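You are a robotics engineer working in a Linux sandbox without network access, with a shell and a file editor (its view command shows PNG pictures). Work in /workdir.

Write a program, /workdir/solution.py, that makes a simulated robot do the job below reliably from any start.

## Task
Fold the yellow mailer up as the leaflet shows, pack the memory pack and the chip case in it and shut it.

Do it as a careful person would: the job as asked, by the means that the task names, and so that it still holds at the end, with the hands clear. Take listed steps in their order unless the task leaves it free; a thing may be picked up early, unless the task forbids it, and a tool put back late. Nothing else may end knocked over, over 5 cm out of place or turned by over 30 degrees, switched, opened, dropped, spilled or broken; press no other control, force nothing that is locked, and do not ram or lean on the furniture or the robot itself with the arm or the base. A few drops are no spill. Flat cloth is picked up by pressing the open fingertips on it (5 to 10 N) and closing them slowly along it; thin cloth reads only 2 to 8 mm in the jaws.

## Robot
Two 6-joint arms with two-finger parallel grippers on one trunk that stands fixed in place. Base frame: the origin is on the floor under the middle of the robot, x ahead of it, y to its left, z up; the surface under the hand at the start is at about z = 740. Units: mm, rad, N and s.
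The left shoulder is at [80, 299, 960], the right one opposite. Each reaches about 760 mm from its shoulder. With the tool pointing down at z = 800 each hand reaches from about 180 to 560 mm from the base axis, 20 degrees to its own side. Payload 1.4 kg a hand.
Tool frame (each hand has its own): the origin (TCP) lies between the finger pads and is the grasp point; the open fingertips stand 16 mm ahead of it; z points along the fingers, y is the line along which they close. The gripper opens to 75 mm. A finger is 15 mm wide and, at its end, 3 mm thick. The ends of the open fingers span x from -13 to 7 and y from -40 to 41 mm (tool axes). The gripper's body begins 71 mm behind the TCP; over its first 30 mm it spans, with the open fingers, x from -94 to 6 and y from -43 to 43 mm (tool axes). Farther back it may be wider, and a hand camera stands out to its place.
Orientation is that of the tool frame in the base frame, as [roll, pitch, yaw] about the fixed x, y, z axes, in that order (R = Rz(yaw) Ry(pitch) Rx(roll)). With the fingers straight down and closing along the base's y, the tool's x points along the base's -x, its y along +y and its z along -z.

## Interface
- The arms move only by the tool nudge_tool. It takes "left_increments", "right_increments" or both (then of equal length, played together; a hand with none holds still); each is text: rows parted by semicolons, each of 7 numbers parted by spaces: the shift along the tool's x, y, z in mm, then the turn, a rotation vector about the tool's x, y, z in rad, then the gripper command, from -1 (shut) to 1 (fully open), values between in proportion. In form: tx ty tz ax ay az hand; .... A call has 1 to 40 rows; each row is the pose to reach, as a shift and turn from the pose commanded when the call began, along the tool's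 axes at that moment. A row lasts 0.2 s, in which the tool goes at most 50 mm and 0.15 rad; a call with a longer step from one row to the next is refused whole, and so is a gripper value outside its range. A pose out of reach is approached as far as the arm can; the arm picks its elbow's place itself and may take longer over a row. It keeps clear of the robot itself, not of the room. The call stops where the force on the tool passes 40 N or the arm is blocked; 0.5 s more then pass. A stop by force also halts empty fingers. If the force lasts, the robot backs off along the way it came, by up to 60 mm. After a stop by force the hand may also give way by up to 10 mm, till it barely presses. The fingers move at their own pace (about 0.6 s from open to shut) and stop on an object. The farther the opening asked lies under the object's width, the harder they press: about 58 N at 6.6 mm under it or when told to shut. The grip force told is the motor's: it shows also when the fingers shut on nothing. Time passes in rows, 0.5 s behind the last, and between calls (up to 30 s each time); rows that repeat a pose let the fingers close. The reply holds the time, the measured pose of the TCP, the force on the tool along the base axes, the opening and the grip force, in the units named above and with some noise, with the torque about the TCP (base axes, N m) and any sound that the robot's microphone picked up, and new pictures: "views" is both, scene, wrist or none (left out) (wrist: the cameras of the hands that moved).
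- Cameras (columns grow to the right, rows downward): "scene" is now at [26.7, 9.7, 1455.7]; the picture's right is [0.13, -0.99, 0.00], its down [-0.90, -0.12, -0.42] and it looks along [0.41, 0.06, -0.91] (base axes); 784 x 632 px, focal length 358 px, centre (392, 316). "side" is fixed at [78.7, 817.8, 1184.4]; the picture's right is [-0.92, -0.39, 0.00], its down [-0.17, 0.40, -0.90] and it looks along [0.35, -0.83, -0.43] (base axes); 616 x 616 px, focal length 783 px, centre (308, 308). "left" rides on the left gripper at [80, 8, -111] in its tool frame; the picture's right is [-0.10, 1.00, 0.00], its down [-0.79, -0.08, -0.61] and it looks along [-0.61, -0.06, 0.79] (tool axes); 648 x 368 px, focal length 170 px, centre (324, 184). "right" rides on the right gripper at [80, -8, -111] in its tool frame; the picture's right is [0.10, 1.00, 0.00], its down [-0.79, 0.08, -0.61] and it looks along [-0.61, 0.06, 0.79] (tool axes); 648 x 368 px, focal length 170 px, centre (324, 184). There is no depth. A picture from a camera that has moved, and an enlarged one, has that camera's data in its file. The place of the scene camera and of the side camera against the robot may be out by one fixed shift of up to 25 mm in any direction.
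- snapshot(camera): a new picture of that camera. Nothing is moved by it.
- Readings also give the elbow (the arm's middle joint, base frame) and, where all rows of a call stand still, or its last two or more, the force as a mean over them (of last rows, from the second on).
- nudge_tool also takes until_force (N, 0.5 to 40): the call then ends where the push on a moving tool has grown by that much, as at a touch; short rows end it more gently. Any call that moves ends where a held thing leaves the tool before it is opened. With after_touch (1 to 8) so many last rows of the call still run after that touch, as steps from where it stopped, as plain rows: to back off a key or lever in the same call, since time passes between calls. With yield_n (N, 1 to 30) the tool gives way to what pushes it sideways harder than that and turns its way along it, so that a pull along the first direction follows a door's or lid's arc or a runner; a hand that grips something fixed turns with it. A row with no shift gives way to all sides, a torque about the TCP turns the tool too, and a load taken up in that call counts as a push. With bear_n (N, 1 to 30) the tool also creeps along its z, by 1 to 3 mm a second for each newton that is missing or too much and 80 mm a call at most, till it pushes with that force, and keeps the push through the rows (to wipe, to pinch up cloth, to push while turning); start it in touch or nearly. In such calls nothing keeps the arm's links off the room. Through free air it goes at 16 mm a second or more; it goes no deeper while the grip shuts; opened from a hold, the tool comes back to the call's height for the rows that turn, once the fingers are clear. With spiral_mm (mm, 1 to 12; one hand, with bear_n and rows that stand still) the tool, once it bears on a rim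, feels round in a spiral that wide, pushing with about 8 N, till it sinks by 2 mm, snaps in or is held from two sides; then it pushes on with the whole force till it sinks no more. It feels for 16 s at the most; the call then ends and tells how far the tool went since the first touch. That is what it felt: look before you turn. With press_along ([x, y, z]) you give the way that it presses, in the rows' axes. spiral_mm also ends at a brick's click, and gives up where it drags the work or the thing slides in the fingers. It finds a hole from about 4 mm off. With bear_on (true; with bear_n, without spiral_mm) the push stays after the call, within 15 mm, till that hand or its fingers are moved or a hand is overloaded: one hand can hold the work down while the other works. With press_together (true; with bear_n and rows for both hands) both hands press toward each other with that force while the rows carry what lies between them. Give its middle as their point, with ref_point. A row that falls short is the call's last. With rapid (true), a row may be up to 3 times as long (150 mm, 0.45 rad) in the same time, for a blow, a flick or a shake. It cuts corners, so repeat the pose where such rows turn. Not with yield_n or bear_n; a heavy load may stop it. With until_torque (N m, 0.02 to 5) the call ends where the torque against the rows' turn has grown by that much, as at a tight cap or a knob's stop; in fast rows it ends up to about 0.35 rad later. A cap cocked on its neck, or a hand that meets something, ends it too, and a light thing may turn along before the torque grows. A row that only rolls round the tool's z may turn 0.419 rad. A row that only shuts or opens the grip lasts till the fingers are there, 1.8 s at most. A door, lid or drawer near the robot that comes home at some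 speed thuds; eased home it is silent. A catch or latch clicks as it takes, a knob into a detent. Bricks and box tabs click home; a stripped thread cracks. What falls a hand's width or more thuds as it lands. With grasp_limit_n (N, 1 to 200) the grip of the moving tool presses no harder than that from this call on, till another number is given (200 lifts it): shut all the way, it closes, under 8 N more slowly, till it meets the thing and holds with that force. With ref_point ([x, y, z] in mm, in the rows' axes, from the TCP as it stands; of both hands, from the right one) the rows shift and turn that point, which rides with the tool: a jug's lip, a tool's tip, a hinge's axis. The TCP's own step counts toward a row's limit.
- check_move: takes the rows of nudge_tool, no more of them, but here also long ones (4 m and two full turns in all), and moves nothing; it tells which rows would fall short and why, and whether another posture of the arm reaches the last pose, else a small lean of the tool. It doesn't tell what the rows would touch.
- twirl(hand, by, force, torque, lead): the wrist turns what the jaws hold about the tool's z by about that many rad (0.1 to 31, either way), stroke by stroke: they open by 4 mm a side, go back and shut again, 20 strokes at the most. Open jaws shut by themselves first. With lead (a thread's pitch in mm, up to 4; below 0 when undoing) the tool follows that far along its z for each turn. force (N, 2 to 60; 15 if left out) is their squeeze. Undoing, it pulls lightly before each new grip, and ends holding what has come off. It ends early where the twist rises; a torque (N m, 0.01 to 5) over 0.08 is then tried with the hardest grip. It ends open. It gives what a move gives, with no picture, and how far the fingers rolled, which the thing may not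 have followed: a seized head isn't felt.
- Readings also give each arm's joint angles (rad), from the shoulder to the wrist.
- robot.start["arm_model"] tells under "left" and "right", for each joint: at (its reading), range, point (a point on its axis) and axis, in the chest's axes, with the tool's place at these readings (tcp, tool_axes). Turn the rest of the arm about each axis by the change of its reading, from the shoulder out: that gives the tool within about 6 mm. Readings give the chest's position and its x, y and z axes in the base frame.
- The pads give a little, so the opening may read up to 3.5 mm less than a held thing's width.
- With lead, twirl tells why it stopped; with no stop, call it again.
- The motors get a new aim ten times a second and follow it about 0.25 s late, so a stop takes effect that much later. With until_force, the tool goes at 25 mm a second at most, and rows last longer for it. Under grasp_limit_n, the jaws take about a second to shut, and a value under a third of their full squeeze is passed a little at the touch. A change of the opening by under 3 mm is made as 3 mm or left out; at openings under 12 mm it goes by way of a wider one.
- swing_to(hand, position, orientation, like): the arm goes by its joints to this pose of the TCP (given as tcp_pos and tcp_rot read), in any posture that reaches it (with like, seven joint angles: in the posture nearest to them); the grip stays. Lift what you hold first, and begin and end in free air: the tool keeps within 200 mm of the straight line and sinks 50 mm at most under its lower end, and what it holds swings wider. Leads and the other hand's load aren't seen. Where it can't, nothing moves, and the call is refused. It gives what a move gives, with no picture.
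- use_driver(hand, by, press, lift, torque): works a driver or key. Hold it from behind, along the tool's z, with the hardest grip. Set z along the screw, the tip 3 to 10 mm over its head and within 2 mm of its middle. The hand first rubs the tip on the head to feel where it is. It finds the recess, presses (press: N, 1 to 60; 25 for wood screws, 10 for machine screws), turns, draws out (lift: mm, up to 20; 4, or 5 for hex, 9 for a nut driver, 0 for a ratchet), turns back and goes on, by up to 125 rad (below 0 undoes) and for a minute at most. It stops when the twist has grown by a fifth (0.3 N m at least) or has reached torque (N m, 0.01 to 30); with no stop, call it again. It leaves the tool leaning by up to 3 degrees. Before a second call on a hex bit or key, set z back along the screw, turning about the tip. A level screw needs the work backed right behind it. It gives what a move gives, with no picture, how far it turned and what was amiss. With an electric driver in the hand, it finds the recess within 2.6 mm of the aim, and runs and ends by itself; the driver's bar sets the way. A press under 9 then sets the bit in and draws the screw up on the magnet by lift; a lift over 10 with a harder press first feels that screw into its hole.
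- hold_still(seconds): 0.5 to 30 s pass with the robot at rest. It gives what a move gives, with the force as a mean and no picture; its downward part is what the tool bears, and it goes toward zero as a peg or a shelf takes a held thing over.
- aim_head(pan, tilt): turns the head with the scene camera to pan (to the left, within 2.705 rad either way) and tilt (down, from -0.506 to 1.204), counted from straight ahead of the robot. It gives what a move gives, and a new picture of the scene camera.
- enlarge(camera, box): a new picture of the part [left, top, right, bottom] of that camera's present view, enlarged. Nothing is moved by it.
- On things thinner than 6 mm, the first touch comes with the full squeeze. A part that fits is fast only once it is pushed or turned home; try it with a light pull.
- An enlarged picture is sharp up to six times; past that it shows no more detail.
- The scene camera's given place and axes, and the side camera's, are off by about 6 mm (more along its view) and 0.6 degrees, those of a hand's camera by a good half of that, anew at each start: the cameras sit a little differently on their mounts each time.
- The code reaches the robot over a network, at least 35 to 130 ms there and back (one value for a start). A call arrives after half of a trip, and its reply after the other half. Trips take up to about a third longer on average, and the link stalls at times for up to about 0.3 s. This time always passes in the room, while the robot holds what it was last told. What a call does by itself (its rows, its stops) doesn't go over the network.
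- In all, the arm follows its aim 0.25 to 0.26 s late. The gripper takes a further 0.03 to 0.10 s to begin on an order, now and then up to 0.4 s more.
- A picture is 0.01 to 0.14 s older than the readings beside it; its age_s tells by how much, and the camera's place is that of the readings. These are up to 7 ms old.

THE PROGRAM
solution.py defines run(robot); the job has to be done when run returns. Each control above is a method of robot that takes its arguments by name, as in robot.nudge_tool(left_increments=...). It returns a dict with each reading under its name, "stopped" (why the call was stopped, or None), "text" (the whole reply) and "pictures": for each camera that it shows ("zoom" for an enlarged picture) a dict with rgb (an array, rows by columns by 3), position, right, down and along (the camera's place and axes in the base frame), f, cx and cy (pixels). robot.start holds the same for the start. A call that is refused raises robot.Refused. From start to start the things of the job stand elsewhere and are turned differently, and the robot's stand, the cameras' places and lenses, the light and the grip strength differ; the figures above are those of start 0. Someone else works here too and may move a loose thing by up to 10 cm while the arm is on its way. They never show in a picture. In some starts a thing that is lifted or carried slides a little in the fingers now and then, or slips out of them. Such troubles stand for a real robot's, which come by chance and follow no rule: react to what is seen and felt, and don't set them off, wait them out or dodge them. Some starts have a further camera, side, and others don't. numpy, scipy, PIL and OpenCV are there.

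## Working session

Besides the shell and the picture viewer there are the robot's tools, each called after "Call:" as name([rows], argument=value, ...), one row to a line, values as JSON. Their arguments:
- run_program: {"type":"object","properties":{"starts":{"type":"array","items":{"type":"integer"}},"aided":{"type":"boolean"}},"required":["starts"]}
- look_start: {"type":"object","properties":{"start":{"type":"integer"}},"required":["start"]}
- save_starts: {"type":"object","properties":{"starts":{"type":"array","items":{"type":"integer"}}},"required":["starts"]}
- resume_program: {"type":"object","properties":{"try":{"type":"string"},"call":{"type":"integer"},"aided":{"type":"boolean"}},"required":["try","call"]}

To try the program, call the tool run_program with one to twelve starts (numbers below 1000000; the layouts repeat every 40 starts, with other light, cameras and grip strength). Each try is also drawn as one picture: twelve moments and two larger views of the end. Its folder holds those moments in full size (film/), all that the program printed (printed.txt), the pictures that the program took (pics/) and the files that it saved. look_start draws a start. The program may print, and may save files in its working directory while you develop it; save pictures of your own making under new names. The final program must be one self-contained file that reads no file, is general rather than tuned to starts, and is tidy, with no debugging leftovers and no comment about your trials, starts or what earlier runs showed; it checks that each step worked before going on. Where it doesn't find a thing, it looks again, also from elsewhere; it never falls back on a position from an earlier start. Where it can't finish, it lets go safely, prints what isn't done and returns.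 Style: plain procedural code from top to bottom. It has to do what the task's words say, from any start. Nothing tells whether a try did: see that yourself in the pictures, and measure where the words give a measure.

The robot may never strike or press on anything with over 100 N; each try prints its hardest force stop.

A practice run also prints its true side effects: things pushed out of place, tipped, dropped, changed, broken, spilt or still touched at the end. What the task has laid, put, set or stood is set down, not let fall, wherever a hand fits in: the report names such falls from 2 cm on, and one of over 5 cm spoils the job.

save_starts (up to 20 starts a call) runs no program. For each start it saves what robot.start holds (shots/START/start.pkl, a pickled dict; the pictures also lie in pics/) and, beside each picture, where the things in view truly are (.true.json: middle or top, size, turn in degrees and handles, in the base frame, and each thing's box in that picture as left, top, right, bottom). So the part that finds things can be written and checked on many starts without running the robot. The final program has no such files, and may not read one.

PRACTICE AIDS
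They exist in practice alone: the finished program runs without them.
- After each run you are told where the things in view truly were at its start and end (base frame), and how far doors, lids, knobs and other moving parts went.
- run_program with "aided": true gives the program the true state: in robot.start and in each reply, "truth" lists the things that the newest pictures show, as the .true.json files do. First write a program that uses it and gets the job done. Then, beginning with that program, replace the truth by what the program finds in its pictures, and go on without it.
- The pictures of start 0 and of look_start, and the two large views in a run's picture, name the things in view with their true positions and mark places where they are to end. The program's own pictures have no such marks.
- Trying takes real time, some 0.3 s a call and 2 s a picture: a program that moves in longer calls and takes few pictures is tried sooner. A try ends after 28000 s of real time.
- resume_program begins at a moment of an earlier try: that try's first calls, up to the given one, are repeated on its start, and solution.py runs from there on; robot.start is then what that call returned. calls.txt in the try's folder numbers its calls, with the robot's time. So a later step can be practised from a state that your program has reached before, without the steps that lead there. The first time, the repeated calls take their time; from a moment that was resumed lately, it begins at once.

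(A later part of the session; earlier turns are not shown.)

Call:
run_program(starts=[240,241,242,243,244,245,246,247,248,249,250,251])

```text
start 240: the program ran to its end; ended at 1164 s after 533 calls; force stops 0; side effects: none; picture: runs/134_start240/film.png
truly, at the start (base frame, mm): yellow mailer middle [307.0, 136.0, 741.0], turned -78.0 degrees; memory pack middle [353.0, 393.0, 748.0], turned -169.0 degrees; yellow mailer inside top [311.0, 137.0, 743.0], turned -78.0 degrees; chip case middle [372.0, -271.0, 748.0], turned -11.0 degrees; yellow mailer right front ear middle [252.0, 12.0, 741.0], turned to -0.0 degrees (shut 90.0, open 0.0); yellow mailer right wall top middle [339.0, -14.0, 741.0], turned to -0.0 degrees (shut 90.0, open 0.0); yellow mailer right outer wall middle [332.0, 18.0, 741.0], turned to -0.0 degrees (shut 90.0, open 0.0); yellow mailer right inner wall middle [345.0, -45.0, 741.0], turned to -0.0 degrees (shut 90.0, open 0.0); yellow mailer left outer wall middle [283.0, 254.0, 741.0], turned to -0.0 degrees (shut 90.0, open 0.0); yellow mailer left back ear middle [363.0, 260.0, 741.0], turned to 0.0 degrees (shut 90.0, open 0.0); yellow mailer left wall top middle [276.0, 286.0, 741.0], turned to -0.0 degrees (shut 90.0, open 0.0); yellow mailer front wall middle [228.0, 120.0, 741.0], turned to 0.0 degrees (shut 90.0, open 0.0); yellow mailer right back ear middle [408.0, 45.0, 741.0], turned to 0.0 degrees (shut 90.0, open 0.0); yellow mailer left inner wall middle [269.0, 317.0, 741.0], turned to -0.0 degrees (shut 90.0, open 0.0); yellow mailer back wall middle [387.0, 153.0, 741.0], turned to -0.0 degrees (shut 90.0, open 0.0); yellow mailer left front ear middle [207.0, 227.0, 741.0], turned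 to -0.0 degrees (shut 90.0, open 0.0)
truly, at the end (base frame, mm): yellow mailer middle [384.0, 8.0, 741.0], turned -91.0 degrees; memory pack middle [392.0, 6.0, 751.0], turned 86.0 degrees; yellow mailer inside top [388.0, 8.0, 743.0], turned -91.0 degrees; chip case middle [391.0, 8.0, 767.0], turned -1.0 degrees; yellow mailer left wall top middle [385.0, 96.0, 800.0], turned to 92.2 degrees (shut 90.0, open 0.0); yellow mailer left front ear middle [356.0, 96.0, 770.0], turned to 89.5 degrees (shut 90.0, open 0.0); yellow mailer left outer wall middle [385.0, 99.0, 771.0], turned to 89.5 degrees (shut 90.0, open 0.0); yellow mailer right wall top middle [383.0, -79.0, 800.0], turned to 91.9 degrees (shut 90.0, open 0.0); yellow mailer right front ear middle [354.0, -79.0, 770.0], turned to 89.4 degrees (shut 90.0, open 0.0); yellow mailer left inner wall middle [385.0, 92.0, 772.0], turned to 87.1 degrees (shut 90.0, open 0.0); yellow mailer left lid wing middle [386.0, 87.0, 777.0], turned to 90.8 degrees (shut 90.0, open 0.0); yellow mailer right outer wall middle [383.0, -83.0, 771.0], turned to 89.5 degrees (shut 90.0, open 0.0); yellow mailer left back ear middle [414.0, 96.0, 769.0], turned to 89.5 degrees (shut 90.0, open 0.0); yellow mailer right inner wall middle [383.0, -76.0, 772.0], turned to 87.4 degrees (shut 90.0, open 0.0); yellow mailer right lid wing middle [384.0, -71.0, 777.0], turned to 89.3 degrees (shut 90.0, open 0.0); yellow mailer right back ear middle [411.0, -80.0, 769.0], turned to 89.5 degrees (shut 90.0, open 0.0)
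truly, parts that move: yellow mailer right front ear turns from 90 (shut) to 0 (open) degrees: -0 at the start, -22.2 to 154.7 on the way, 89.4 at the end; yellow mailer right wall top turns from 90 (shut) to 0 (open) degrees: -0 at the start, -0.1 to 93.1 on the way, 91.9 at the end; yellow mailer right outer wall turns from 90 (shut) to 0 (open) degrees: -0 at the start, -0.1 to 90.4 on the way, 89.5 at the end; yellow mailer right inner wall turns from 90 (shut) to 0 (open) degrees: -0 at the start, -0 to 111.5 on the way, 87.4 at the end; yellow mailer left outer wall turns from 90 (shut) to 0 (open) degrees: -0 at the start, -0.1 to 90.5 on the way, 89.5 at the end; yellow mailer left back ear turns from 90 (shut) to 0 (open) degrees: 0 at the start, -32.8 to 160 on the way, 89.5 at the end; yellow mailer left wall top turns from 90 (shut) to 0 (open) degrees: -0 at the start, -0 to 93.7 on the way, 92.2 at the end; yellow mailer front wall turns from 90 (shut) to 0 (open) degrees: 0 at the start, -3.9 to 146.5 on the way, 89.3 at the end
The mailer is folded, packed and shut.

start 241: the program ran to its end; ended at 1134 s after 499 calls; force stops 0; side effects: none; picture: runs/134_start241/film.png
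truly, at the start (base frame, mm): yellow mailer middle [452.0, -25.0, 741.0], turned -105.0 degrees; memory pack middle [460.0, 287.0, 748.0], turned -105.0 degrees; yellow mailer inside top [455.0, -26.0, 743.0], turned -105.0 degrees; chip case middle [494.0, -321.0, 748.0], turned -20.0 degrees; yellow mailer right front ear middle [346.0, -111.0, 741.0], turned to -0.0 degrees (shut 90.0, open 0.0); yellow mailer right outer wall middle [421.0, -142.0, 741.0], turned to -0.0 degrees (shut 90.0, open 0.0); yellow mailer right wall top middle [412.0, -173.0, 741.0], turned to -0.0 degrees (shut 90.0, open 0.0); yellow mailer right inner wall middle [404.0, -204.0, 741.0], turned to -0.0 degrees (shut 90.0, open 0.0); yellow mailer front wall middle [374.0, -5.0, 741.0], turned to 0.0 degrees (shut 90.0, open 0.0); yellow mailer right back ear middle [500.0, -152.0, 741.0], turned to 0.0 degrees (shut 90.0, open 0.0); yellow mailer left front ear middle [403.0, 101.0, 741.0], turned to -0.0 degrees (shut 90.0, open 0.0); yellow mailer back wall middle [530.0, -46.0, 741.0], turned to -0.0 degrees (shut 90.0, open 0.0); yellow mailer left outer wall middle [483.0, 91.0, 741.0], turned to -0.0 degrees (shut 90.0, open 0.0); yellow mailer right lid wing middle [581.0, -164.0, 741.0], turned to 0.0 degrees (shut 90.0, open 0.0); yellow mailer left wall top middle [491.0, 123.0, 741.0], turned to -0.0 degrees (shut 90.0, open 0.0); yellow mailer lid middle [607.0, -66.0, 741.0], turned to -0.0 degrees (shut 90.0, open 0.0)
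truly, at the end (base frame, mm): yellow mailer middle [391.0, -3.0, 741.0], turned -91.0 degrees; memory pack middle [400.0, -3.0, 751.0], turned 88.0 degrees; yellow mailer inside top [395.0, -3.0, 743.0], turned -91.0 degrees; chip case middle [397.0, -4.0, 767.0], turned -2.0 degrees; yellow mailer right wall top middle [389.0, -90.0, 800.0], turned to 91.6 degrees (shut 90.0, open 0.0); yellow mailer right front ear middle [360.0, -90.0, 770.0], turned to 89.4 degrees (shut 90.0, open 0.0); yellow mailer left wall top middle [393.0, 85.0, 800.0], turned to 93.6 degrees (shut 90.0, open 0.0); yellow mailer left front ear middle [364.0, 86.0, 770.0], turned to 89.4 degrees (shut 90.0, open 0.0); yellow mailer right outer wall middle [389.0, -94.0, 771.0], turned to 89.5 degrees (shut 90.0, open 0.0); yellow mailer left outer wall middle [393.0, 88.0, 771.0], turned to 89.5 degrees (shut 90.0, open 0.0); yellow mailer right inner wall middle [389.0, -86.0, 772.0], turned to 87.7 degrees (shut 90.0, open 0.0); yellow mailer right lid wing middle [391.0, -83.0, 777.0], turned to 89.0 degrees (shut 90.0, open 0.0); yellow mailer left inner wall middle [393.0, 81.0, 771.0], turned to 85.7 degrees (shut 90.0, open 0.0); yellow mailer left lid wing middle [394.0, 77.0, 777.0], turned to 89.0 degrees (shut 90.0, open 0.0); yellow mailer right back ear middle [418.0, -91.0, 769.0], turned to 89.5 degrees (shut 90.0, open 0.0); yellow mailer left back ear middle [421.0, 84.0, 769.0], turned to 89.5 degrees (shut 90.0, open 0.0)
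truly, parts that move: yellow mailer right front ear turns from 90 (shut) to 0 (open) degrees: -0 at the start, -22.1 to 154.4 on the way, 89.4 at the end; yellow mailer right outer wall turns from 90 (shut) to 0 (open) degrees: -0 at the start, -0.1 to 90.4 on the way, 89.5 at the end; yellow mailer right wall top turns from 90 (shut) to 0 (open) degrees: -0 at the start, -0.3 to 92.5 on the way, 91.6 at the end; yellow mailer right inner wall turns from 90 (shut) to 0 (open) degrees: -0 at the start, -0 to 111.8 on the way, 87.7 at the end; yellow mailer front wall turns from 90 (shut) to 0 (open) degrees: 0 at the start, -3.6 to 146.5 on the way, 89.2 at the end; yellow mailer right back ear turns from 90 (shut) to 0 (open) degrees: 0 at the start, -35.4 to 158.4 on the way, 89.5 at the end; yellow mailer left front ear turns from 90 (shut) to 0 (open) degrees: -0 at the start, -22.1 to 160.9 on the way, 89.4 at the end; yellow mailer back wall turns from 90 (shut) to 0 (open) degrees: -0 at the start, -0 to 150.5 on the way, 91.2 at the end
The mailer is folded, packed and shut.

start 242: the program ran to its end; ended at 1043 s after 464 calls; force stops 0; side effects: none; picture: runs/134_start242/film.png
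truly, at the start (base frame, mm): yellow mailer middle [308.0, 11.0, 741.0], turned -97.0 degrees; memory pack middle [394.0, 338.0, 748.0], turned 74.0 degrees; yellow mailer inside top [312.0, 11.0, 743.0], turned -97.0 degrees; chip case middle [395.0, -326.0, 748.0], turned 34.0 degrees; yellow mailer left outer wall middle [322.0, 131.0, 741.0], turned to -0.0 degrees (shut 90.0, open 0.0); yellow mailer left wall top middle [326.0, 164.0, 741.0], turned to -0.0 degrees (shut 90.0, open 0.0); yellow mailer left front ear middle [242.0, 130.0, 741.0], turned to -0.0 degrees (shut 90.0, open 0.0); yellow mailer left inner wall middle [330.0, 195.0, 741.0], turned to -0.0 degrees (shut 90.0, open 0.0); yellow mailer left back ear middle [400.0, 111.0, 741.0], turned to 0.0 degrees (shut 90.0, open 0.0); yellow mailer front wall middle [228.0, 21.0, 741.0], turned to 0.0 degrees (shut 90.0, open 0.0); yellow mailer back wall middle [389.0, 2.0, 741.0], turned to -0.0 degrees (shut 90.0, open 0.0); yellow mailer left lid wing middle [479.0, 93.0, 741.0], turned to 0.0 degrees (shut 90.0, open 0.0); yellow mailer lid middle [467.0, -8.0, 741.0], turned to -0.0 degrees (shut 90.0, open 0.0); yellow mailer right outer wall middle [294.0, -108.0, 741.0], turned to -0.0 degrees (shut 90.0, open 0.0); yellow mailer right front ear middle [216.0, -88.0, 741.0], turned to -0.0 degrees (shut 90.0, open 0.0); yellow mailer right back ear middle [374.0, -107.0, 741.0], turned to 0.0 degrees (shut 90.0, open 0.0)
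truly, at the end (base frame, mm): yellow mailer middle [379.0, 0.0, 741.0], turned -90.0 degrees; memory pack middle [387.0, 0.0, 751.0], turned -92.0 degrees; yellow mailer inside top [383.0, 0.0, 743.0], turned -90.0 degrees; chip case middle [384.0, 0.0, 767.0], turned -1.0 degrees; yellow mailer left wall top middle [379.0, 88.0, 800.0], turned to 92.9 degrees (shut 90.0, open 0.0); yellow mailer right wall top middle [378.0, -88.0, 800.0], turned to 92.8 degrees (shut 90.0, open 0.0); yellow mailer left front ear middle [349.0, 88.0, 770.0], turned to 89.4 degrees (shut 90.0, open 0.0); yellow mailer right front ear middle [349.0, -88.0, 770.0], turned to 89.4 degrees (shut 90.0, open 0.0); yellow mailer left outer wall middle [379.0, 91.0, 771.0], turned to 89.5 degrees (shut 90.0, open 0.0); yellow mailer right outer wall middle [378.0, -91.0, 771.0], turned to 89.5 degrees (shut 90.0, open 0.0); yellow mailer left inner wall middle [379.0, 84.0, 771.0], turned to 86.4 degrees (shut 90.0, open 0.0); yellow mailer right inner wall middle [378.0, -84.0, 771.0], turned to 86.5 degrees (shut 90.0, open 0.0); yellow mailer left lid wing middle [380.0, 80.0, 777.0], turned to 88.9 degrees (shut 90.0, open 0.0); yellow mailer right lid wing middle [379.0, -80.0, 777.0], turned to 89.2 degrees (shut 90.0, open 0.0); yellow mailer left back ear middle [407.0, 88.0, 769.0], turned to 89.5 degrees (shut 90.0, open 0.0); yellow mailer right back ear middle [407.0, -88.0, 769.0], turned to 89.5 degrees (shut 90.0, open 0.0)
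truly, parts that move: yellow mailer left outer wall turns from 90 (shut) to 0 (open) degrees: -0 at the start, -0.2 to 90.5 on the way, 89.5 at the end; yellow mailer left wall top turns from 90 (shut) to 0 (open) degrees: -0 at the start, -0.3 to 94 on the way, 92.9 at the end; yellow mailer left front ear turns from 90 (shut) to 0 (open) degrees: -0 at the start, -20.4 to 159 on the way, 89.4 at the end; yellow mailer left inner wall turns from 90 (shut) to 0 (open) degrees: -0 at the start, -0 to 111.3 on the way, 86.4 at the end; yellow mailer left back ear turns from 90 (shut) to 0 (open) degrees: 0 at the start, -35.3 to 160.8 on the way, 89.5 at the end; yellow mailer front wall turns from 90 (shut) to 0 (open) degrees: 0 at the start, -6.1 to 145.8 on the way, 89.3 at the end; yellow mailer back wall turns from 90 (shut) to 0 (open) degrees: -0 at the start, -0 to 150.5 on the way, 91.2 at the end; yellow mailer left lid wing turns from 90 (shut) to 0 (open) degrees: 0 at the start, 0 to 152.4 on the way, 88.9 at the end
The mailer is folded, packed and shut.

start 243: the program ran to its end; ended at 1079 s after 484 calls; force stops 0; side effects: none; picture: runs/134_start243/film.png
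truly, at the start (base frame, mm): yellow mailer middle [456.0, -36.0, 741.0], turned -83.0 degrees; memory pack middle [476.0, 263.0, 748.0], turned 97.0 degrees; yellow mailer inside top [460.0, -35.0, 743.0], turned -83.0 degrees; chip case middle [499.0, -374.0, 748.0], turned 36.0 degrees; yellow mailer right front ear middle [391.0, -155.0, 741.0], turned to -0.0 degrees (shut 90.0, open 0.0); yellow mailer right outer wall middle [471.0, -155.0, 741.0], turned to -0.0 degrees (shut 90.0, open 0.0); yellow mailer right wall top middle [475.0, -188.0, 741.0], turned to -0.0 degrees (shut 90.0, open 0.0); yellow mailer front wall middle [376.0, -46.0, 741.0], turned to 0.0 degrees (shut 90.0, open 0.0); yellow mailer right inner wall middle [479.0, -220.0, 741.0], turned to -0.0 degrees (shut 90.0, open 0.0); yellow mailer right back ear middle [549.0, -135.0, 741.0], turned to 0.0 degrees (shut 90.0, open 0.0); yellow mailer back wall middle [537.0, -26.0, 741.0], turned to -0.0 degrees (shut 90.0, open 0.0); yellow mailer left front ear middle [364.0, 64.0, 741.0], turned to -0.0 degrees (shut 90.0, open 0.0); yellow mailer left outer wall middle [442.0, 84.0, 741.0], turned to -0.0 degrees (shut 90.0, open 0.0); yellow mailer right lid wing middle [628.0, -116.0, 741.0], turned to 0.0 degrees (shut 90.0, open 0.0); yellow mailer left wall top middle [438.0, 117.0, 741.0], turned to -0.0 degrees (shut 90.0, open 0.0); yellow mailer lid middle [616.0, -16.0, 741.0], turned to -0.0 degrees (shut 90.0, open 0.0)
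truly, at the end (base frame, mm): yellow mailer middle [387.0, -1.0, 741.0], turned -91.0 degrees; memory pack middle [395.0, -3.0, 751.0], turned 88.0 degrees; yellow mailer inside top [391.0, -1.0, 743.0], turned -91.0 degrees; chip case middle [386.0, -1.0, 767.0], turned -2.0 degrees; yellow mailer left wall top middle [388.0, 87.0, 800.0], turned to 92.4 degrees (shut 90.0, open 0.0); yellow mailer right wall top middle [386.0, -89.0, 800.0], turned to 91.7 degrees (shut 90.0, open 0.0); yellow mailer left front ear middle [359.0, 87.0, 770.0], turned to 89.4 degrees (shut 90.0, open 0.0); yellow mailer right front ear middle [356.0, -88.0, 770.0], turned to 89.4 degrees (shut 90.0, open 0.0); yellow mailer left outer wall middle [388.0, 90.0, 771.0], turned to 89.5 degrees (shut 90.0, open 0.0); yellow mailer right outer wall middle [386.0, -92.0, 771.0], turned to 89.5 degrees (shut 90.0, open 0.0); yellow mailer left inner wall middle [388.0, 83.0, 772.0], turned to 86.9 degrees (shut 90.0, open 0.0); yellow mailer right inner wall middle [386.0, -85.0, 772.0], turned to 87.6 degrees (shut 90.0, open 0.0); yellow mailer left lid wing middle [389.0, 79.0, 777.0], turned to 88.9 degrees (shut 90.0, open 0.0); yellow mailer right lid wing middle [387.0, -81.0, 777.0], turned to 88.9 degrees (shut 90.0, open 0.0); yellow mailer left back ear middle [417.0, 86.0, 769.0], turned to 89.5 degrees (shut 90.0, open 0.0); yellow mailer right back ear middle [414.0, -89.0, 769.0], turned to 89.5 degrees (shut 90.0, open 0.0)
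truly, parts that move: yellow mailer right front ear turns from 90 (shut) to 0 (open) degrees: -0 at the start, -24 to 155.6 on the way, 89.4 at the end; yellow mailer right outer wall turns from 90 (shut) to 0 (open) degrees: -0 at the start, -0.3 to 90.4 on the way, 89.5 at the end; yellow mailer right wall top turns from 90 (shut) to 0 (open) degrees: -0 at the start, -0.3 to 93 on the way, 91.7 at the end; yellow mailer front wall turns from 90 (shut) to 0 (open) degrees: 0 at the start, -5.2 to 147.2 on the way, 89.3 at the end; yellow mailer right inner wall turns from 90 (shut) to 0 (open) degrees: -0 at the start, -0 to 111.9 on the way, 87.6 at the end; yellow mailer right back ear turns from 90 (shut) to 0 (open) degrees: 0 at the start, -38.3 to 157 on the way, 89.5 at the end; yellow mailer back wall turns from 90 (shut) to 0 (open) degrees: -0 at the start, -0.1 to 151.3 on the way, 91.2 at the end; yellow mailer left front ear turns from 90 (shut) to 0 (open) degrees: -0 at the start, -24 to 157 on the way, 89.4 at the end
The mailer is folded, packed and shut.

start 244: the program ran to its end; ended at 1145 s after 504 calls; force stops 1, the hardest at 40 N; side effects: none; picture: runs/134_start244/film.png
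truly, at the start (base frame, mm): yellow mailer middle [399.0, -60.0, 741.0], turned -147.0 degrees; memory pack middle [374.0, 265.0, 748.0], turned 71.0 degrees; yellow mailer inside top [401.0, -63.0, 743.0], turned -147.0 degrees; chip case middle [356.0, -342.0, 748.0], turned 12.0 degrees; yellow mailer right back ear middle [350.0, -186.0, 741.0], turned to 0.0 degrees (shut 90.0, open 0.0); yellow mailer right lid wing middle [402.0, -249.0, 741.0], turned to 0.0 degrees (shut 90.0, open 0.0); yellow mailer right wall top middle [270.0, -144.0, 741.0], turned to -0.0 degrees (shut 90.0, open 0.0); yellow mailer right outer wall middle [298.0, -126.0, 741.0], turned to -0.0 degrees (shut 90.0, open 0.0); yellow mailer right inner wall middle [244.0, -161.0, 741.0], turned to -0.0 degrees (shut 90.0, open 0.0); yellow mailer front wall middle [354.0, 8.0, 741.0], turned to 0.0 degrees (shut 90.0, open 0.0); yellow mailer left front ear middle [447.0, 67.0, 741.0], turned to -0.0 degrees (shut 90.0, open 0.0); yellow mailer back wall middle [443.0, -127.0, 741.0], turned to -0.0 degrees (shut 90.0, open 0.0); yellow mailer lid middle [487.0, -194.0, 741.0], turned to -0.0 degrees (shut 90.0, open 0.0); yellow mailer right front ear middle [263.0, -53.0, 741.0], turned to -0.0 degrees (shut 90.0, open 0.0); yellow mailer tuck flap middle [528.0, -257.0, 741.0], turned to -0.0 degrees (shut 90.0, open 0.0); yellow mailer left outer wall middle [499.0, 7.0, 741.0], turned to -0.0 degrees (shut 90.0, open 0.0)
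truly, at the end (base frame, mm): yellow mailer middle [378.0, 4.0, 741.0], turned -91.0 degrees; memory pack middle [386.0, 4.0, 751.0], turned -90.0 degrees; yellow mailer inside top [382.0, 4.0, 743.0], turned -91.0 degrees; chip case middle [389.0, 5.0, 767.0], turned -1.0 degrees; yellow mailer left wall top middle [379.0, 92.0, 800.0], turned to 94.0 degrees (shut 90.0, open 0.0); yellow mailer left front ear middle [349.0, 92.0, 770.0], turned to 89.5 degrees (shut 90.0, open 0.0); yellow mailer right wall top middle [377.0, -84.0, 800.0], turned to 94.1 degrees (shut 90.0, open 0.0); yellow mailer right front ear middle [347.0, -83.0, 770.0], turned to 89.4 degrees (shut 90.0, open 0.0); yellow mailer left outer wall middle [379.0, 95.0, 771.0], turned to 89.6 degrees (shut 90.0, open 0.0); yellow mailer right outer wall middle [377.0, -87.0, 771.0], turned to 89.6 degrees (shut 90.0, open 0.0); yellow mailer left inner wall middle [378.0, 88.0, 771.0], turned to 85.3 degrees (shut 90.0, open 0.0); yellow mailer left lid wing middle [380.0, 84.0, 777.0], turned to 89.1 degrees (shut 90.0, open 0.0); yellow mailer right inner wall middle [377.0, -80.0, 771.0], turned to 85.2 degrees (shut 90.0, open 0.0); yellow mailer right lid wing middle [378.0, -76.0, 777.0], turned to 89.0 degrees (shut 90.0, open 0.0); yellow mailer left back ear middle [407.0, 91.0, 769.0], turned to 89.5 degrees (shut 90.0, open 0.0); yellow mailer right back ear middle [405.0, -84.0, 769.0], turned to 89.5 degrees (shut 90.0, open 0.0)
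truly, parts that move: yellow mailer right back ear turns from 90 (shut) to 0 (open) degrees: 0 at the start, -37.3 to 158.2 on the way, 89.5 at the end; yellow mailer right lid wing turns from 90 (shut) to 0 (open) degrees: 0 at the start, 0 to 152.6 on the way, 89 at the end; yellow mailer right wall top turns from 90 (shut) to 0 (open) degrees: -0 at the start, -0.3 to 94.7 on the way, 94.1 at the end; yellow mailer right outer wall turns from 90 (shut) to 0 (open) degrees: -0 at the start, -0.1 to 90.4 on the way, 89.6 at the end; yellow mailer right inner wall turns from 90 (shut) to 0 (open) degrees: -0 at the start, -0 to 110.7 on the way, 85.2 at the end; yellow mailer front wall turns from 90 (shut) to 0 (open) degrees: 0 at the start, -4.8 to 144.1 on the way, 89.3 at the end; yellow mailer left front ear turns from 90 (shut) to 0 (open) degrees: -0 at the start, -16.3 to 161.5 on the way, 89.5 at the end; yellow mailer back wall turns from 90 (shut) to 0 (open) degrees: -0 at the start, -0.1 to 151 on the way, 91.2 at the end
While trying to slide the mailer to the middle: the arms were stopped (stopped in row 8 (left hand): the force on the tool passed its limit at 40 N (the readings are from after the stop); the commanded pose is now the measured one).
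The mailer is folded, packed and shut.

start 245: the program ran to its end; ended at 1107 s after 489 calls; force stops 0; side effects: none; picture: runs/134_start245/film.png
truly, at the start (base frame, mm): yellow mailer middle [485.0, 36.0, 741.0], turned -97.0 degrees; memory pack middle [525.0, 397.0, 748.0], turned 123.0 degrees; yellow mailer inside top [489.0, 36.0, 743.0], turned -97.0 degrees; chip case middle [456.0, -262.0, 748.0], turned 20.0 degrees; yellow mailer left front ear middle [420.0, 155.0, 741.0], turned to -0.0 degrees (shut 90.0, open 0.0); yellow mailer front wall middle [405.0, 46.0, 741.0], turned to 0.0 degrees (shut 90.0, open 0.0); yellow mailer left outer wall middle [500.0, 156.0, 741.0], turned to -0.0 degrees (shut 90.0, open 0.0); yellow mailer left wall top middle [504.0, 188.0, 741.0], turned to -0.0 degrees (shut 90.0, open 0.0); yellow mailer right front ear middle [392.0, -63.0, 741.0], turned to -0.0 degrees (shut 90.0, open 0.0); yellow mailer left inner wall middle [508.0, 220.0, 741.0], turned to -0.0 degrees (shut 90.0, open 0.0); yellow mailer left back ear middle [577.0, 135.0, 741.0], turned to 0.0 degrees (shut 90.0, open 0.0); yellow mailer right outer wall middle [470.0, -83.0, 741.0], turned to -0.0 degrees (shut 90.0, open 0.0); yellow mailer back wall middle [565.0, 26.0, 741.0], turned to -0.0 degrees (shut 90.0, open 0.0); yellow mailer right wall top middle [466.0, -116.0, 741.0], turned to -0.0 degrees (shut 90.0, open 0.0); yellow mailer right inner wall middle [461.0, -148.0, 741.0], turned to -0.0 degrees (shut 90.0, open 0.0); yellow mailer right back ear middle [550.0, -83.0, 741.0], turned to 0.0 degrees (shut 90.0, open 0.0)
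truly, at the end (base frame, mm): yellow mailer middle [389.0, 8.0, 741.0], turned -90.0 degrees; memory pack middle [395.0, 9.0, 751.0], turned 89.0 degrees; yellow mailer inside top [393.0, 8.0, 743.0], turned -90.0 degrees; chip case middle [394.0, 7.0, 767.0], turned 0.0 degrees; yellow mailer left wall top middle [389.0, 96.0, 800.0], turned to 92.8 degrees (shut 90.0, open 0.0); yellow mailer left front ear middle [360.0, 96.0, 770.0], turned to 89.4 degrees (shut 90.0, open 0.0); yellow mailer right wall top middle [389.0, -80.0, 800.0], turned to 92.8 degrees (shut 90.0, open 0.0); yellow mailer right front ear middle [360.0, -80.0, 770.0], turned to 89.4 degrees (shut 90.0, open 0.0); yellow mailer left outer wall middle [389.0, 99.0, 771.0], turned to 89.5 degrees (shut 90.0, open 0.0); yellow mailer right outer wall middle [389.0, -83.0, 771.0], turned to 89.5 degrees (shut 90.0, open 0.0); yellow mailer left inner wall middle [389.0, 92.0, 772.0], turned to 86.5 degrees (shut 90.0, open 0.0); yellow mailer left lid wing middle [390.0, 88.0, 777.0], turned to 89.0 degrees (shut 90.0, open 0.0); yellow mailer right inner wall middle [389.0, -76.0, 771.0], turned to 86.5 degrees (shut 90.0, open 0.0); yellow mailer right lid wing middle [390.0, -72.0, 777.0], turned to 89.0 degrees (shut 90.0, open 0.0); yellow mailer left back ear middle [417.0, 96.0, 769.0], turned to 89.5 degrees (shut 90.0, open 0.0); yellow mailer right back ear middle [418.0, -80.0, 769.0], turned to 89.5 degrees (shut 90.0, open 0.0)
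truly, parts that move: yellow mailer left front ear turns from 90 (shut) to 0 (open) degrees: -0 at the start, -23.7 to 159.1 on the way, 89.4 at the end; yellow mailer front wall turns from 90 (shut) to 0 (open) degrees: 0 at the start, -4.8 to 147.1 on the way, 89.3 at the end; yellow mailer left outer wall turns from 90 (shut) to 0 (open) degrees: -0 at the start, -0.2 to 90.5 on the way, 89.5 at the end; yellow mailer left wall top turns from 90 (shut) to 0 (open) degrees: -0 at the start, -0 to 93.6 on the way, 92.8 at the end; yellow mailer right front ear turns from 90 (shut) to 0 (open) degrees: -0 at the start, -23.7 to 155.2 on the way, 89.4 at the end; yellow mailer left inner wall turns from 90 (shut) to 0 (open) degrees: -0 at the start, -0.1 to 111.7 on the way, 86.5 at the end; yellow mailer left back ear turns from 90 (shut) to 0 (open) degrees: 0 at the start, -38.1 to 161.2 on the way, 89.5 at the end; yellow mailer right outer wall turns from 90 (shut) to 0 (open) degrees: -0 at the start, -0.1 to 90.4 on the way, 89.5 at the end
The mailer is folded, packed and shut.

start 246: the program ran to its end; ended at 1070 s after 477 calls; force stops 0; side effects: none; picture: runs/134_start246/film.png
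truly, at the start (base frame, mm): yellow mailer middle [474.0, 45.0, 741.0], turned -85.0 degrees; memory pack middle [463.0, 347.0, 748.0], turned 24.0 degrees; yellow mailer inside top [478.0, 45.0, 743.0], turned -85.0 degrees; chip case middle [543.0, -302.0, 748.0], turned -2.0 degrees; yellow mailer left front ear middle [386.0, 148.0, 741.0], turned to -0.0 degrees (shut 90.0, open 0.0); yellow mailer right front ear middle [403.0, -71.0, 741.0], turned to -0.0 degrees (shut 90.0, open 0.0); yellow mailer front wall middle [394.0, 39.0, 741.0], turned to 0.0 degrees (shut 90.0, open 0.0); yellow mailer left outer wall middle [464.0, 165.0, 741.0], turned to -0.0 degrees (shut 90.0, open 0.0); yellow mailer right wall top middle [486.0, -108.0, 741.0], turned to -0.0 degrees (shut 90.0, open 0.0); yellow mailer right outer wall middle [484.0, -75.0, 741.0], turned to -0.0 degrees (shut 90.0, open 0.0); yellow mailer left wall top middle [462.0, 198.0, 741.0], turned to -0.0 degrees (shut 90.0, open 0.0); yellow mailer right inner wall middle [489.0, -140.0, 741.0], turned to -0.0 degrees (shut 90.0, open 0.0); yellow mailer left inner wall middle [459.0, 230.0, 741.0], turned to -0.0 degrees (shut 90.0, open 0.0); yellow mailer left back ear middle [545.0, 161.0, 741.0], turned to 0.0 degrees (shut 90.0, open 0.0); yellow mailer right back ear middle [562.0, -58.0, 741.0], turned to 0.0 degrees (shut 90.0, open 0.0); yellow mailer back wall middle [555.0, 52.0, 741.0], turned to -0.0 degrees (shut 90.0, open 0.0)
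truly, at the end (base frame, mm): yellow mailer middle [382.0, 5.0, 741.0], turned -91.0 degrees; memory pack middle [391.0, 1.0, 751.0], turned -92.0 degrees; yellow mailer inside top [386.0, 5.0, 743.0], turned -91.0 degrees; chip case middle [387.0, 6.0, 767.0], turned -1.0 degrees; yellow mailer right wall top middle [381.0, -83.0, 800.0], turned to 92.0 degrees (shut 90.0, open 0.0); yellow mailer left wall top middle [383.0, 93.0, 800.0], turned to 91.4 degrees (shut 90.0, open 0.0); yellow mailer left front ear middle [354.0, 93.0, 770.0], turned to 89.4 degrees (shut 90.0, open 0.0); yellow mailer right front ear middle [352.0, -82.0, 770.0], turned to 89.4 degrees (shut 90.0, open 0.0); yellow mailer right outer wall middle [381.0, -86.0, 771.0], turned to 89.5 degrees (shut 90.0, open 0.0); yellow mailer left outer wall middle [383.0, 96.0, 771.0], turned to 89.5 degrees (shut 90.0, open 0.0); yellow mailer right inner wall middle [381.0, -79.0, 772.0], turned to 87.3 degrees (shut 90.0, open 0.0); yellow mailer left inner wall middle [383.0, 89.0, 772.0], turned to 87.9 degrees (shut 90.0, open 0.0); yellow mailer right lid wing middle [383.0, -75.0, 777.0], turned to 89.0 degrees (shut 90.0, open 0.0); yellow mailer left lid wing middle [385.0, 85.0, 777.0], turned to 89.0 degrees (shut 90.0, open 0.0); yellow mailer right back ear middle [410.0, -83.0, 769.0], turned to 89.5 degrees (shut 90.0, open 0.0); yellow mailer left back ear middle [412.0, 92.0, 769.0], turned to 89.5 degrees (shut 90.0, open 0.0)
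truly, parts that move: yellow mailer left front ear turns from 90 (shut) to 0 (open) degrees: -0 at the start, -24.6 to 160.2 on the way, 89.4 at the end; yellow mailer right front ear turns from 90 (shut) to 0 (open) degrees: -0 at the start, -24.6 to 153.5 on the way, 89.4 at the end; yellow mailer front wall turns from 90 (shut) to 0 (open) degrees: 0 at the start, -5.1 to 147.4 on the way, 89.3 at the end; yellow mailer left outer wall turns from 90 (shut) to 0 (open) degrees: -0 at the start, -0.2 to 90.5 on the way, 89.5 at the end; yellow mailer right wall top turns from 90 (shut) to 0 (open) degrees: -0 at the start, -0.3 to 92.7 on the way, 92 at the end; yellow mailer right outer wall turns from 90 (shut) to 0 (open) degrees: -0 at the start, -0.1 to 90.4 on the way, 89.5 at the end; yellow mailer left wall top turns from 90 (shut) to 0 (open) degrees: -0 at the start, -0 to 92.5 on the way, 91.4 at the end; yellow mailer right inner wall turns from 90 (shut) to 0 (open) degrees: -0 at the start, -0 to 111 on the way, 87.3 at the end
The mailer is folded, packed and shut.

start 247: the program ran to its end; ended at 1097 s after 504 calls; force stops 0; side effects: none; picture: runs/134_start247/film.png
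truly, at the start (base frame, mm): yellow mailer middle [480.0, -106.0, 741.0], turned -93.0 degrees; memory pack middle [490.0, 266.0, 748.0], turned -39.0 degrees; yellow mailer inside top [484.0, -106.0, 743.0], turned -93.0 degrees; chip case middle [469.0, -394.0, 748.0], turned 9.0 degrees; yellow mailer right front ear middle [395.0, -212.0, 741.0], turned to -0.0 degrees (shut 90.0, open 0.0); yellow mailer right wall top middle [472.0, -259.0, 741.0], turned to -0.0 degrees (shut 90.0, open 0.0); yellow mailer right outer wall middle [474.0, -226.0, 741.0], turned to -0.0 degrees (shut 90.0, open 0.0); yellow mailer right inner wall middle [470.0, -291.0, 741.0], turned to -0.0 degrees (shut 90.0, open 0.0); yellow mailer front wall middle [399.0, -102.0, 741.0], turned to 0.0 degrees (shut 90.0, open 0.0); yellow mailer right back ear middle [554.0, -220.0, 741.0], turned to 0.0 degrees (shut 90.0, open 0.0); yellow mailer left front ear middle [406.0, 8.0, 741.0], turned to -0.0 degrees (shut 90.0, open 0.0); yellow mailer back wall middle [561.0, -110.0, 741.0], turned to -0.0 degrees (shut 90.0, open 0.0); yellow mailer left outer wall middle [486.0, 15.0, 741.0], turned to -0.0 degrees (shut 90.0, open 0.0); yellow mailer right lid wing middle [635.0, -215.0, 741.0], turned to 0.0 degrees (shut 90.0, open 0.0); yellow mailer left wall top middle [487.0, 47.0, 741.0], turned to -0.0 degrees (shut 90.0, open 0.0)
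truly, at the end (base frame, mm): yellow mailer middle [386.0, 0.0, 741.0], turned -90.0 degrees; memory pack middle [393.0, -3.0, 751.0], turned -91.0 degrees; yellow mailer inside top [390.0, 0.0, 743.0], turned -90.0 degrees; chip case middle [388.0, 3.0, 767.0], turned 0.0 degrees; yellow mailer left wall top middle [386.0, 88.0, 800.0], turned to 94.1 degrees (shut 90.0, open 0.0); yellow mailer left front ear middle [356.0, 88.0, 770.0], turned to 89.4 degrees (shut 90.0, open 0.0); yellow mailer right wall top middle [386.0, -87.0, 800.0], turned to 94.0 degrees (shut 90.0, open 0.0); yellow mailer right front ear middle [357.0, -87.0, 770.0], turned to 89.4 degrees (shut 90.0, open 0.0); yellow mailer left outer wall middle [386.0, 91.0, 771.0], turned to 89.6 degrees (shut 90.0, open 0.0); yellow mailer left inner wall middle [386.0, 84.0, 771.0], turned to 85.2 degrees (shut 90.0, open 0.0); yellow mailer left lid wing middle [387.0, 80.0, 777.0], turned to 89.0 degrees (shut 90.0, open 0.0); yellow mailer right outer wall middle [386.0, -91.0, 771.0], turned to 89.5 degrees (shut 90.0, open 0.0); yellow mailer right inner wall middle [386.0, -84.0, 771.0], turned to 85.3 degrees (shut 90.0, open 0.0); yellow mailer right lid wing middle [387.0, -80.0, 777.0], turned to 89.0 degrees (shut 90.0, open 0.0); yellow mailer left back ear middle [414.0, 88.0, 769.0], turned to 89.5 degrees (shut 90.0, open 0.0); yellow mailer right back ear middle [415.0, -87.0, 769.0], turned to 89.5 degrees (shut 90.0, open 0.0)
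truly, parts that move: yellow mailer right front ear turns from 90 (shut) to 0 (open) degrees: -0 at the start, -20.6 to 157.2 on the way, 89.4 at the end; yellow mailer right wall top turns from 90 (shut) to 0 (open) degrees: -0 at the start, -0.2 to 95 on the way, 94 at the end; yellow mailer right outer wall turns from 90 (shut) to 0 (open) degrees: -0 at the start, -0.1 to 90.4 on the way, 89.5 at the end; yellow mailer right inner wall turns from 90 (shut) to 0 (open) degrees: -0 at the start, -0 to 110.7 on the way, 85.3 at the end; yellow mailer front wall turns from 90 (shut) to 0 (open) degrees: 0 at the start, -4.4 to 145.9 on the way, 89.3 at the end; yellow mailer right back ear turns from 90 (shut) to 0 (open) degrees: 0 at the start, -34.6 to 158.8 on the way, 89.5 at the end; yellow mailer left front ear turns from 90 (shut) to 0 (open) degrees: -0 at the start, -20.6 to 157.1 on the way, 89.4 at the end; yellow mailer back wall turns from 90 (shut) to 0 (open) degrees: -0 at the start, -0.1 to 150.2 on the way, 91.2 at the end
The mailer is folded, packed and shut.

start 248: the program ran to its end; ended at 1091 s after 497 calls; force stops 0; side effects: none; picture: runs/134_start248/film.png
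truly, at the start (base frame, mm): yellow mailer middle [483.0, -49.0, 741.0], turned -41.0 degrees; memory pack middle [510.0, 353.0, 748.0], turned 15.0 degrees; yellow mailer inside top [486.0, -46.0, 743.0], turned -41.0 degrees; chip case middle [490.0, -289.0, 748.0], turned -29.0 degrees; yellow mailer left front ear middle [348.0, -36.0, 741.0], turned to -0.0 degrees (shut 90.0, open 0.0); yellow mailer front wall middle [430.0, -109.0, 741.0], turned to 0.0 degrees (shut 90.0, open 0.0); yellow mailer left outer wall middle [393.0, 31.0, 741.0], turned to -0.0 degrees (shut 90.0, open 0.0); yellow mailer left wall top middle [368.0, 52.0, 741.0], turned to -0.0 degrees (shut 90.0, open 0.0); yellow mailer left inner wall middle [344.0, 73.0, 741.0], turned to -0.0 degrees (shut 90.0, open 0.0); yellow mailer right front ear middle [514.0, -181.0, 741.0], turned to -0.0 degrees (shut 90.0, open 0.0); yellow mailer left back ear middle [453.0, 84.0, 741.0], turned to 0.0 degrees (shut 90.0, open 0.0); yellow mailer back wall middle [537.0, 13.0, 741.0], turned to -0.0 degrees (shut 90.0, open 0.0); yellow mailer right outer wall middle [574.0, -128.0, 741.0], turned to -0.0 degrees (shut 90.0, open 0.0); yellow mailer right wall top middle [599.0, -150.0, 741.0], turned to -0.0 degrees (shut 90.0, open 0.0); yellow mailer right back ear middle [618.0, -61.0, 741.0], turned to 0.0 degrees (shut 90.0, open 0.0); yellow mailer right inner wall middle [623.0, -171.0, 741.0], turned to -0.0 degrees (shut 90.0, open 0.0)
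truly, at the end (base frame, mm): yellow mailer middle [387.0, 4.0, 741.0], turned -90.0 degrees; memory pack middle [396.0, 3.0, 751.0], turned -91.0 degrees; yellow mailer inside top [391.0, 4.0, 743.0], turned -90.0 degrees; chip case middle [390.0, 5.0, 767.0], turned 1.0 degrees; yellow mailer right wall top middle [387.0, -84.0, 800.0], turned to 93.3 degrees (shut 90.0, open 0.0); yellow mailer left wall top middle [388.0, 91.0, 800.0], turned to 92.1 degrees (shut 90.0, open 0.0); yellow mailer right front ear middle [358.0, -84.0, 770.0], turned to 89.4 degrees (shut 90.0, open 0.0); yellow mailer left front ear middle [358.0, 91.0, 770.0], turned to 89.4 degrees (shut 90.0, open 0.0); yellow mailer right outer wall middle [387.0, -88.0, 771.0], turned to 89.5 degrees (shut 90.0, open 0.0); yellow mailer left outer wall middle [388.0, 95.0, 771.0], turned to 89.5 degrees (shut 90.0, open 0.0); yellow mailer right inner wall middle [387.0, -80.0, 771.0], turned to 86.0 degrees (shut 90.0, open 0.0); yellow mailer right lid wing middle [388.0, -76.0, 777.0], turned to 89.0 degrees (shut 90.0, open 0.0); yellow mailer left inner wall middle [388.0, 87.0, 772.0], turned to 87.2 degrees (shut 90.0, open 0.0); yellow mailer left lid wing middle [389.0, 83.0, 777.0], turned to 89.0 degrees (shut 90.0, open 0.0); yellow mailer right back ear middle [416.0, -84.0, 769.0], turned to 89.5 degrees (shut 90.0, open 0.0); yellow mailer left back ear middle [416.0, 91.0, 769.0], turned to 89.5 degrees (shut 90.0, open 0.0)
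truly, parts that move: yellow mailer left front ear turns from 90 (shut) to 0 (open) degrees: -0 at the start, -18.5 to 155.3 on the way, 89.4 at the end; yellow mailer front wall turns from 90 (shut) to 0 (open) degrees: 0 at the start, -4.7 to 145 on the way, 89.3 at the end; yellow mailer left outer wall turns from 90 (shut) to 0 (open) degrees: -0 at the start, -0.1 to 90.5 on the way, 89.5 at the end; yellow mailer left wall top turns from 90 (shut) to 0 (open) degrees: -0 at the start, -0 to 93 on the way, 92.1 at the end; yellow mailer left inner wall turns from 90 (shut) to 0 (open) degrees: -0 at the start, -0 to 111.5 on the way, 87.2 at the end; yellow mailer right front ear turns from 90 (shut) to 0 (open) degrees: -0 at the start, -18.5 to 153.8 on the way, 89.4 at the end; yellow mailer left back ear turns from 90 (shut) to 0 (open) degrees: 0 at the start, -31.1 to 162.5 on the way, 89.5 at the end; yellow mailer back wall turns from 90 (shut) to 0 (open) degrees: -0 at the start, -0.1 to 149.4 on the way, 91.2 at the end
The mailer is folded, packed and shut.

start 249: the program ran to its end; ended at 1072 s after 492 calls; force stops 0; side effects: none; picture: runs/134_start249/film.png
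truly, at the start (base frame, mm): yellow mailer middle [370.0, 122.0, 741.0], turned -20.0 degrees; memory pack middle [339.0, 468.0, 748.0], turned 114.0 degrees; yellow mailer inside top [371.0, 126.0, 743.0], turned -20.0 degrees; chip case middle [363.0, -183.0, 748.0], turned 24.0 degrees; yellow mailer left front ear middle [240.0, 84.0, 741.0], turned to -0.0 degrees (shut 90.0, open 0.0); yellow mailer front wall middle [343.0, 46.0, 741.0], turned to 0.0 degrees (shut 90.0, open 0.0); yellow mailer left outer wall middle [257.0, 163.0, 741.0], turned to -0.0 degrees (shut 90.0, open 0.0); yellow mailer left wall top middle [226.0, 174.0, 741.0], turned to -0.0 degrees (shut 90.0, open 0.0); yellow mailer left inner wall middle [196.0, 184.0, 741.0], turned to -0.0 degrees (shut 90.0, open 0.0); yellow mailer right front ear middle [447.0, 10.0, 741.0], turned to -0.0 degrees (shut 90.0, open 0.0); yellow mailer left back ear middle [293.0, 234.0, 741.0], turned to 0.0 degrees (shut 90.0, open 0.0); yellow mailer back wall middle [397.0, 198.0, 741.0], turned to -0.0 degrees (shut 90.0, open 0.0); yellow mailer right outer wall middle [484.0, 82.0, 741.0], turned to -0.0 degrees (shut 90.0, open 0.0); yellow mailer right wall top middle [515.0, 70.0, 741.0], turned to -0.0 degrees (shut 90.0, open 0.0); yellow mailer left lid wing middle [329.0, 307.0, 741.0], turned to 0.0 degrees (shut 90.0, open 0.0); yellow mailer right back ear middle [500.0, 160.0, 741.0], turned to 0.0 degrees (shut 90.0, open 0.0)
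truly, at the end (base frame, mm): yellow mailer middle [387.0, 15.0, 741.0], turned -91.0 degrees; memory pack middle [391.0, 21.0, 751.0], turned -93.0 degrees; yellow mailer inside top [391.0, 15.0, 743.0], turned -91.0 degrees; chip case middle [394.0, 13.0, 767.0], turned 0.0 degrees; yellow mailer left wall top middle [388.0, 103.0, 800.0], turned to 92.6 degrees (shut 90.0, open 0.0); yellow mailer left front ear middle [358.0, 103.0, 770.0], turned to 89.5 degrees (shut 90.0, open 0.0); yellow mailer right wall top middle [386.0, -73.0, 800.0], turned to 91.8 degrees (shut 90.0, open 0.0); yellow mailer right front ear middle [357.0, -72.0, 770.0], turned to 89.4 degrees (shut 90.0, open 0.0); yellow mailer left outer wall middle [388.0, 106.0, 771.0], turned to 89.5 degrees (shut 90.0, open 0.0); yellow mailer right outer wall middle [386.0, -76.0, 771.0], turned to 89.5 degrees (shut 90.0, open 0.0); yellow mailer left inner wall middle [388.0, 99.0, 772.0], turned to 86.7 degrees (shut 90.0, open 0.0); yellow mailer left lid wing middle [389.0, 95.0, 777.0], turned to 89.9 degrees (shut 90.0, open 0.0); yellow mailer right inner wall middle [386.0, -69.0, 772.0], turned to 87.5 degrees (shut 90.0, open 0.0); yellow mailer right lid wing middle [387.0, -64.0, 777.0], turned to 90.7 degrees (shut 90.0, open 0.0); yellow mailer left back ear middle [416.0, 102.0, 769.0], turned to 89.5 degrees (shut 90.0, open 0.0); yellow mailer right back ear middle [415.0, -73.0, 769.0], turned to 89.5 degrees (shut 90.0, open 0.0)
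truly, parts that move: yellow mailer left front ear turns from 90 (shut) to 0 (open) degrees: -0 at the start, -20.7 to 162.3 on the way, 89.5 at the end; yellow mailer front wall turns from 90 (shut) to 0 (open) degrees: 0 at the start, -8.1 to 145.9 on the way, 89.3 at the end; yellow mailer left outer wall turns from 90 (shut) to 0 (open) degrees: -0 at the start, -0.1 to 90.5 on the way, 89.5 at the end; yellow mailer left wall top turns from 90 (shut) to 0 (open) degrees: -0 at the start, -0 to 93.9 on the way, 92.6 at the end; yellow mailer left inner wall turns from 90 (shut) to 0 (open) degrees: -0 at the start, -0 to 111.5 on the way, 86.7 at the end; yellow mailer right front ear turns from 90 (shut) to 0 (open) degrees: -0 at the start, -20.7 to 154.5 on the way, 89.4 at the end; yellow mailer left back ear turns from 90 (shut) to 0 (open) degrees: 0 at the start, -38.4 to 160.8 on the way, 89.5 at the end; yellow mailer back wall turns from 90 (shut) to 0 (open) degrees: -0 at the start, -0 to 151.3 on the way, 91.2 at the end
The mailer is folded, packed and shut.

start 250: the program ran to its end; ended at 1085 s after 488 calls; force stops 0; side effects: none; picture: runs/134_start250/film.png
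truly, at the start (base frame, mm): yellow mailer middle [461.0, 134.0, 741.0], turned -105.0 degrees; memory pack middle [483.0, 416.0, 748.0], turned 131.0 degrees; yellow mailer inside top [464.0, 133.0, 743.0], turned -105.0 degrees; chip case middle [545.0, -285.0, 748.0], turned 33.0 degrees; yellow mailer left front ear middle [411.0, 261.0, 741.0], turned to -0.0 degrees (shut 90.0, open 0.0); yellow mailer left inner wall middle [507.0, 314.0, 741.0], turned to -0.0 degrees (shut 90.0, open 0.0); yellow mailer left wall top middle [499.0, 283.0, 741.0], turned to -0.0 degrees (shut 90.0, open 0.0); yellow mailer left outer wall middle [491.0, 251.0, 741.0], turned to -0.0 degrees (shut 90.0, open 0.0); yellow mailer front wall middle [382.0, 155.0, 741.0], turned to 0.0 degrees (shut 90.0, open 0.0)
truly, at the end (base frame, mm): yellow mailer middle [383.0, 6.0, 741.0], turned -91.0 degrees; memory pack middle [393.0, 7.0, 751.0], turned 87.0 degrees; yellow mailer inside top [387.0, 6.0, 743.0], turned -91.0 degrees; chip case middle [394.0, 5.0, 767.0], turned -2.0 degrees; yellow mailer left wall top middle [385.0, 94.0, 800.0], turned to 94.1 degrees (shut 90.0, open 0.0); yellow mailer left front ear middle [356.0, 94.0, 770.0], turned to 89.4 degrees (shut 90.0, open 0.0); yellow mailer right wall top middle [381.0, -81.0, 800.0], turned to 93.3 degrees (shut 90.0, open 0.0); yellow mailer right front ear middle [352.0, -81.0, 770.0], turned to 89.4 degrees (shut 90.0, open 0.0); yellow mailer left outer wall middle [385.0, 97.0, 771.0], turned to 89.6 degrees (shut 90.0, open 0.0); yellow mailer right outer wall middle [381.0, -85.0, 771.0], turned to 89.5 degrees (shut 90.0, open 0.0); yellow mailer left inner wall middle [385.0, 90.0, 771.0], turned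 to 85.2 degrees (shut 90.0, open 0.0); yellow mailer left lid wing middle [386.0, 86.0, 777.0], turned to 89.0 degrees (shut 90.0, open 0.0); yellow mailer right inner wall middle [382.0, -78.0, 771.0], turned to 86.0 degrees (shut 90.0, open 0.0); yellow mailer right lid wing middle [383.0, -73.0, 777.0], turned to 89.7 degrees (shut 90.0, open 0.0); yellow mailer left back ear middle [414.0, 93.0, 769.0], turned to 89.5 degrees (shut 90.0, open 0.0); yellow mailer right back ear middle [410.0, -82.0, 769.0], turned to 89.5 degrees (shut 90.0, open 0.0)
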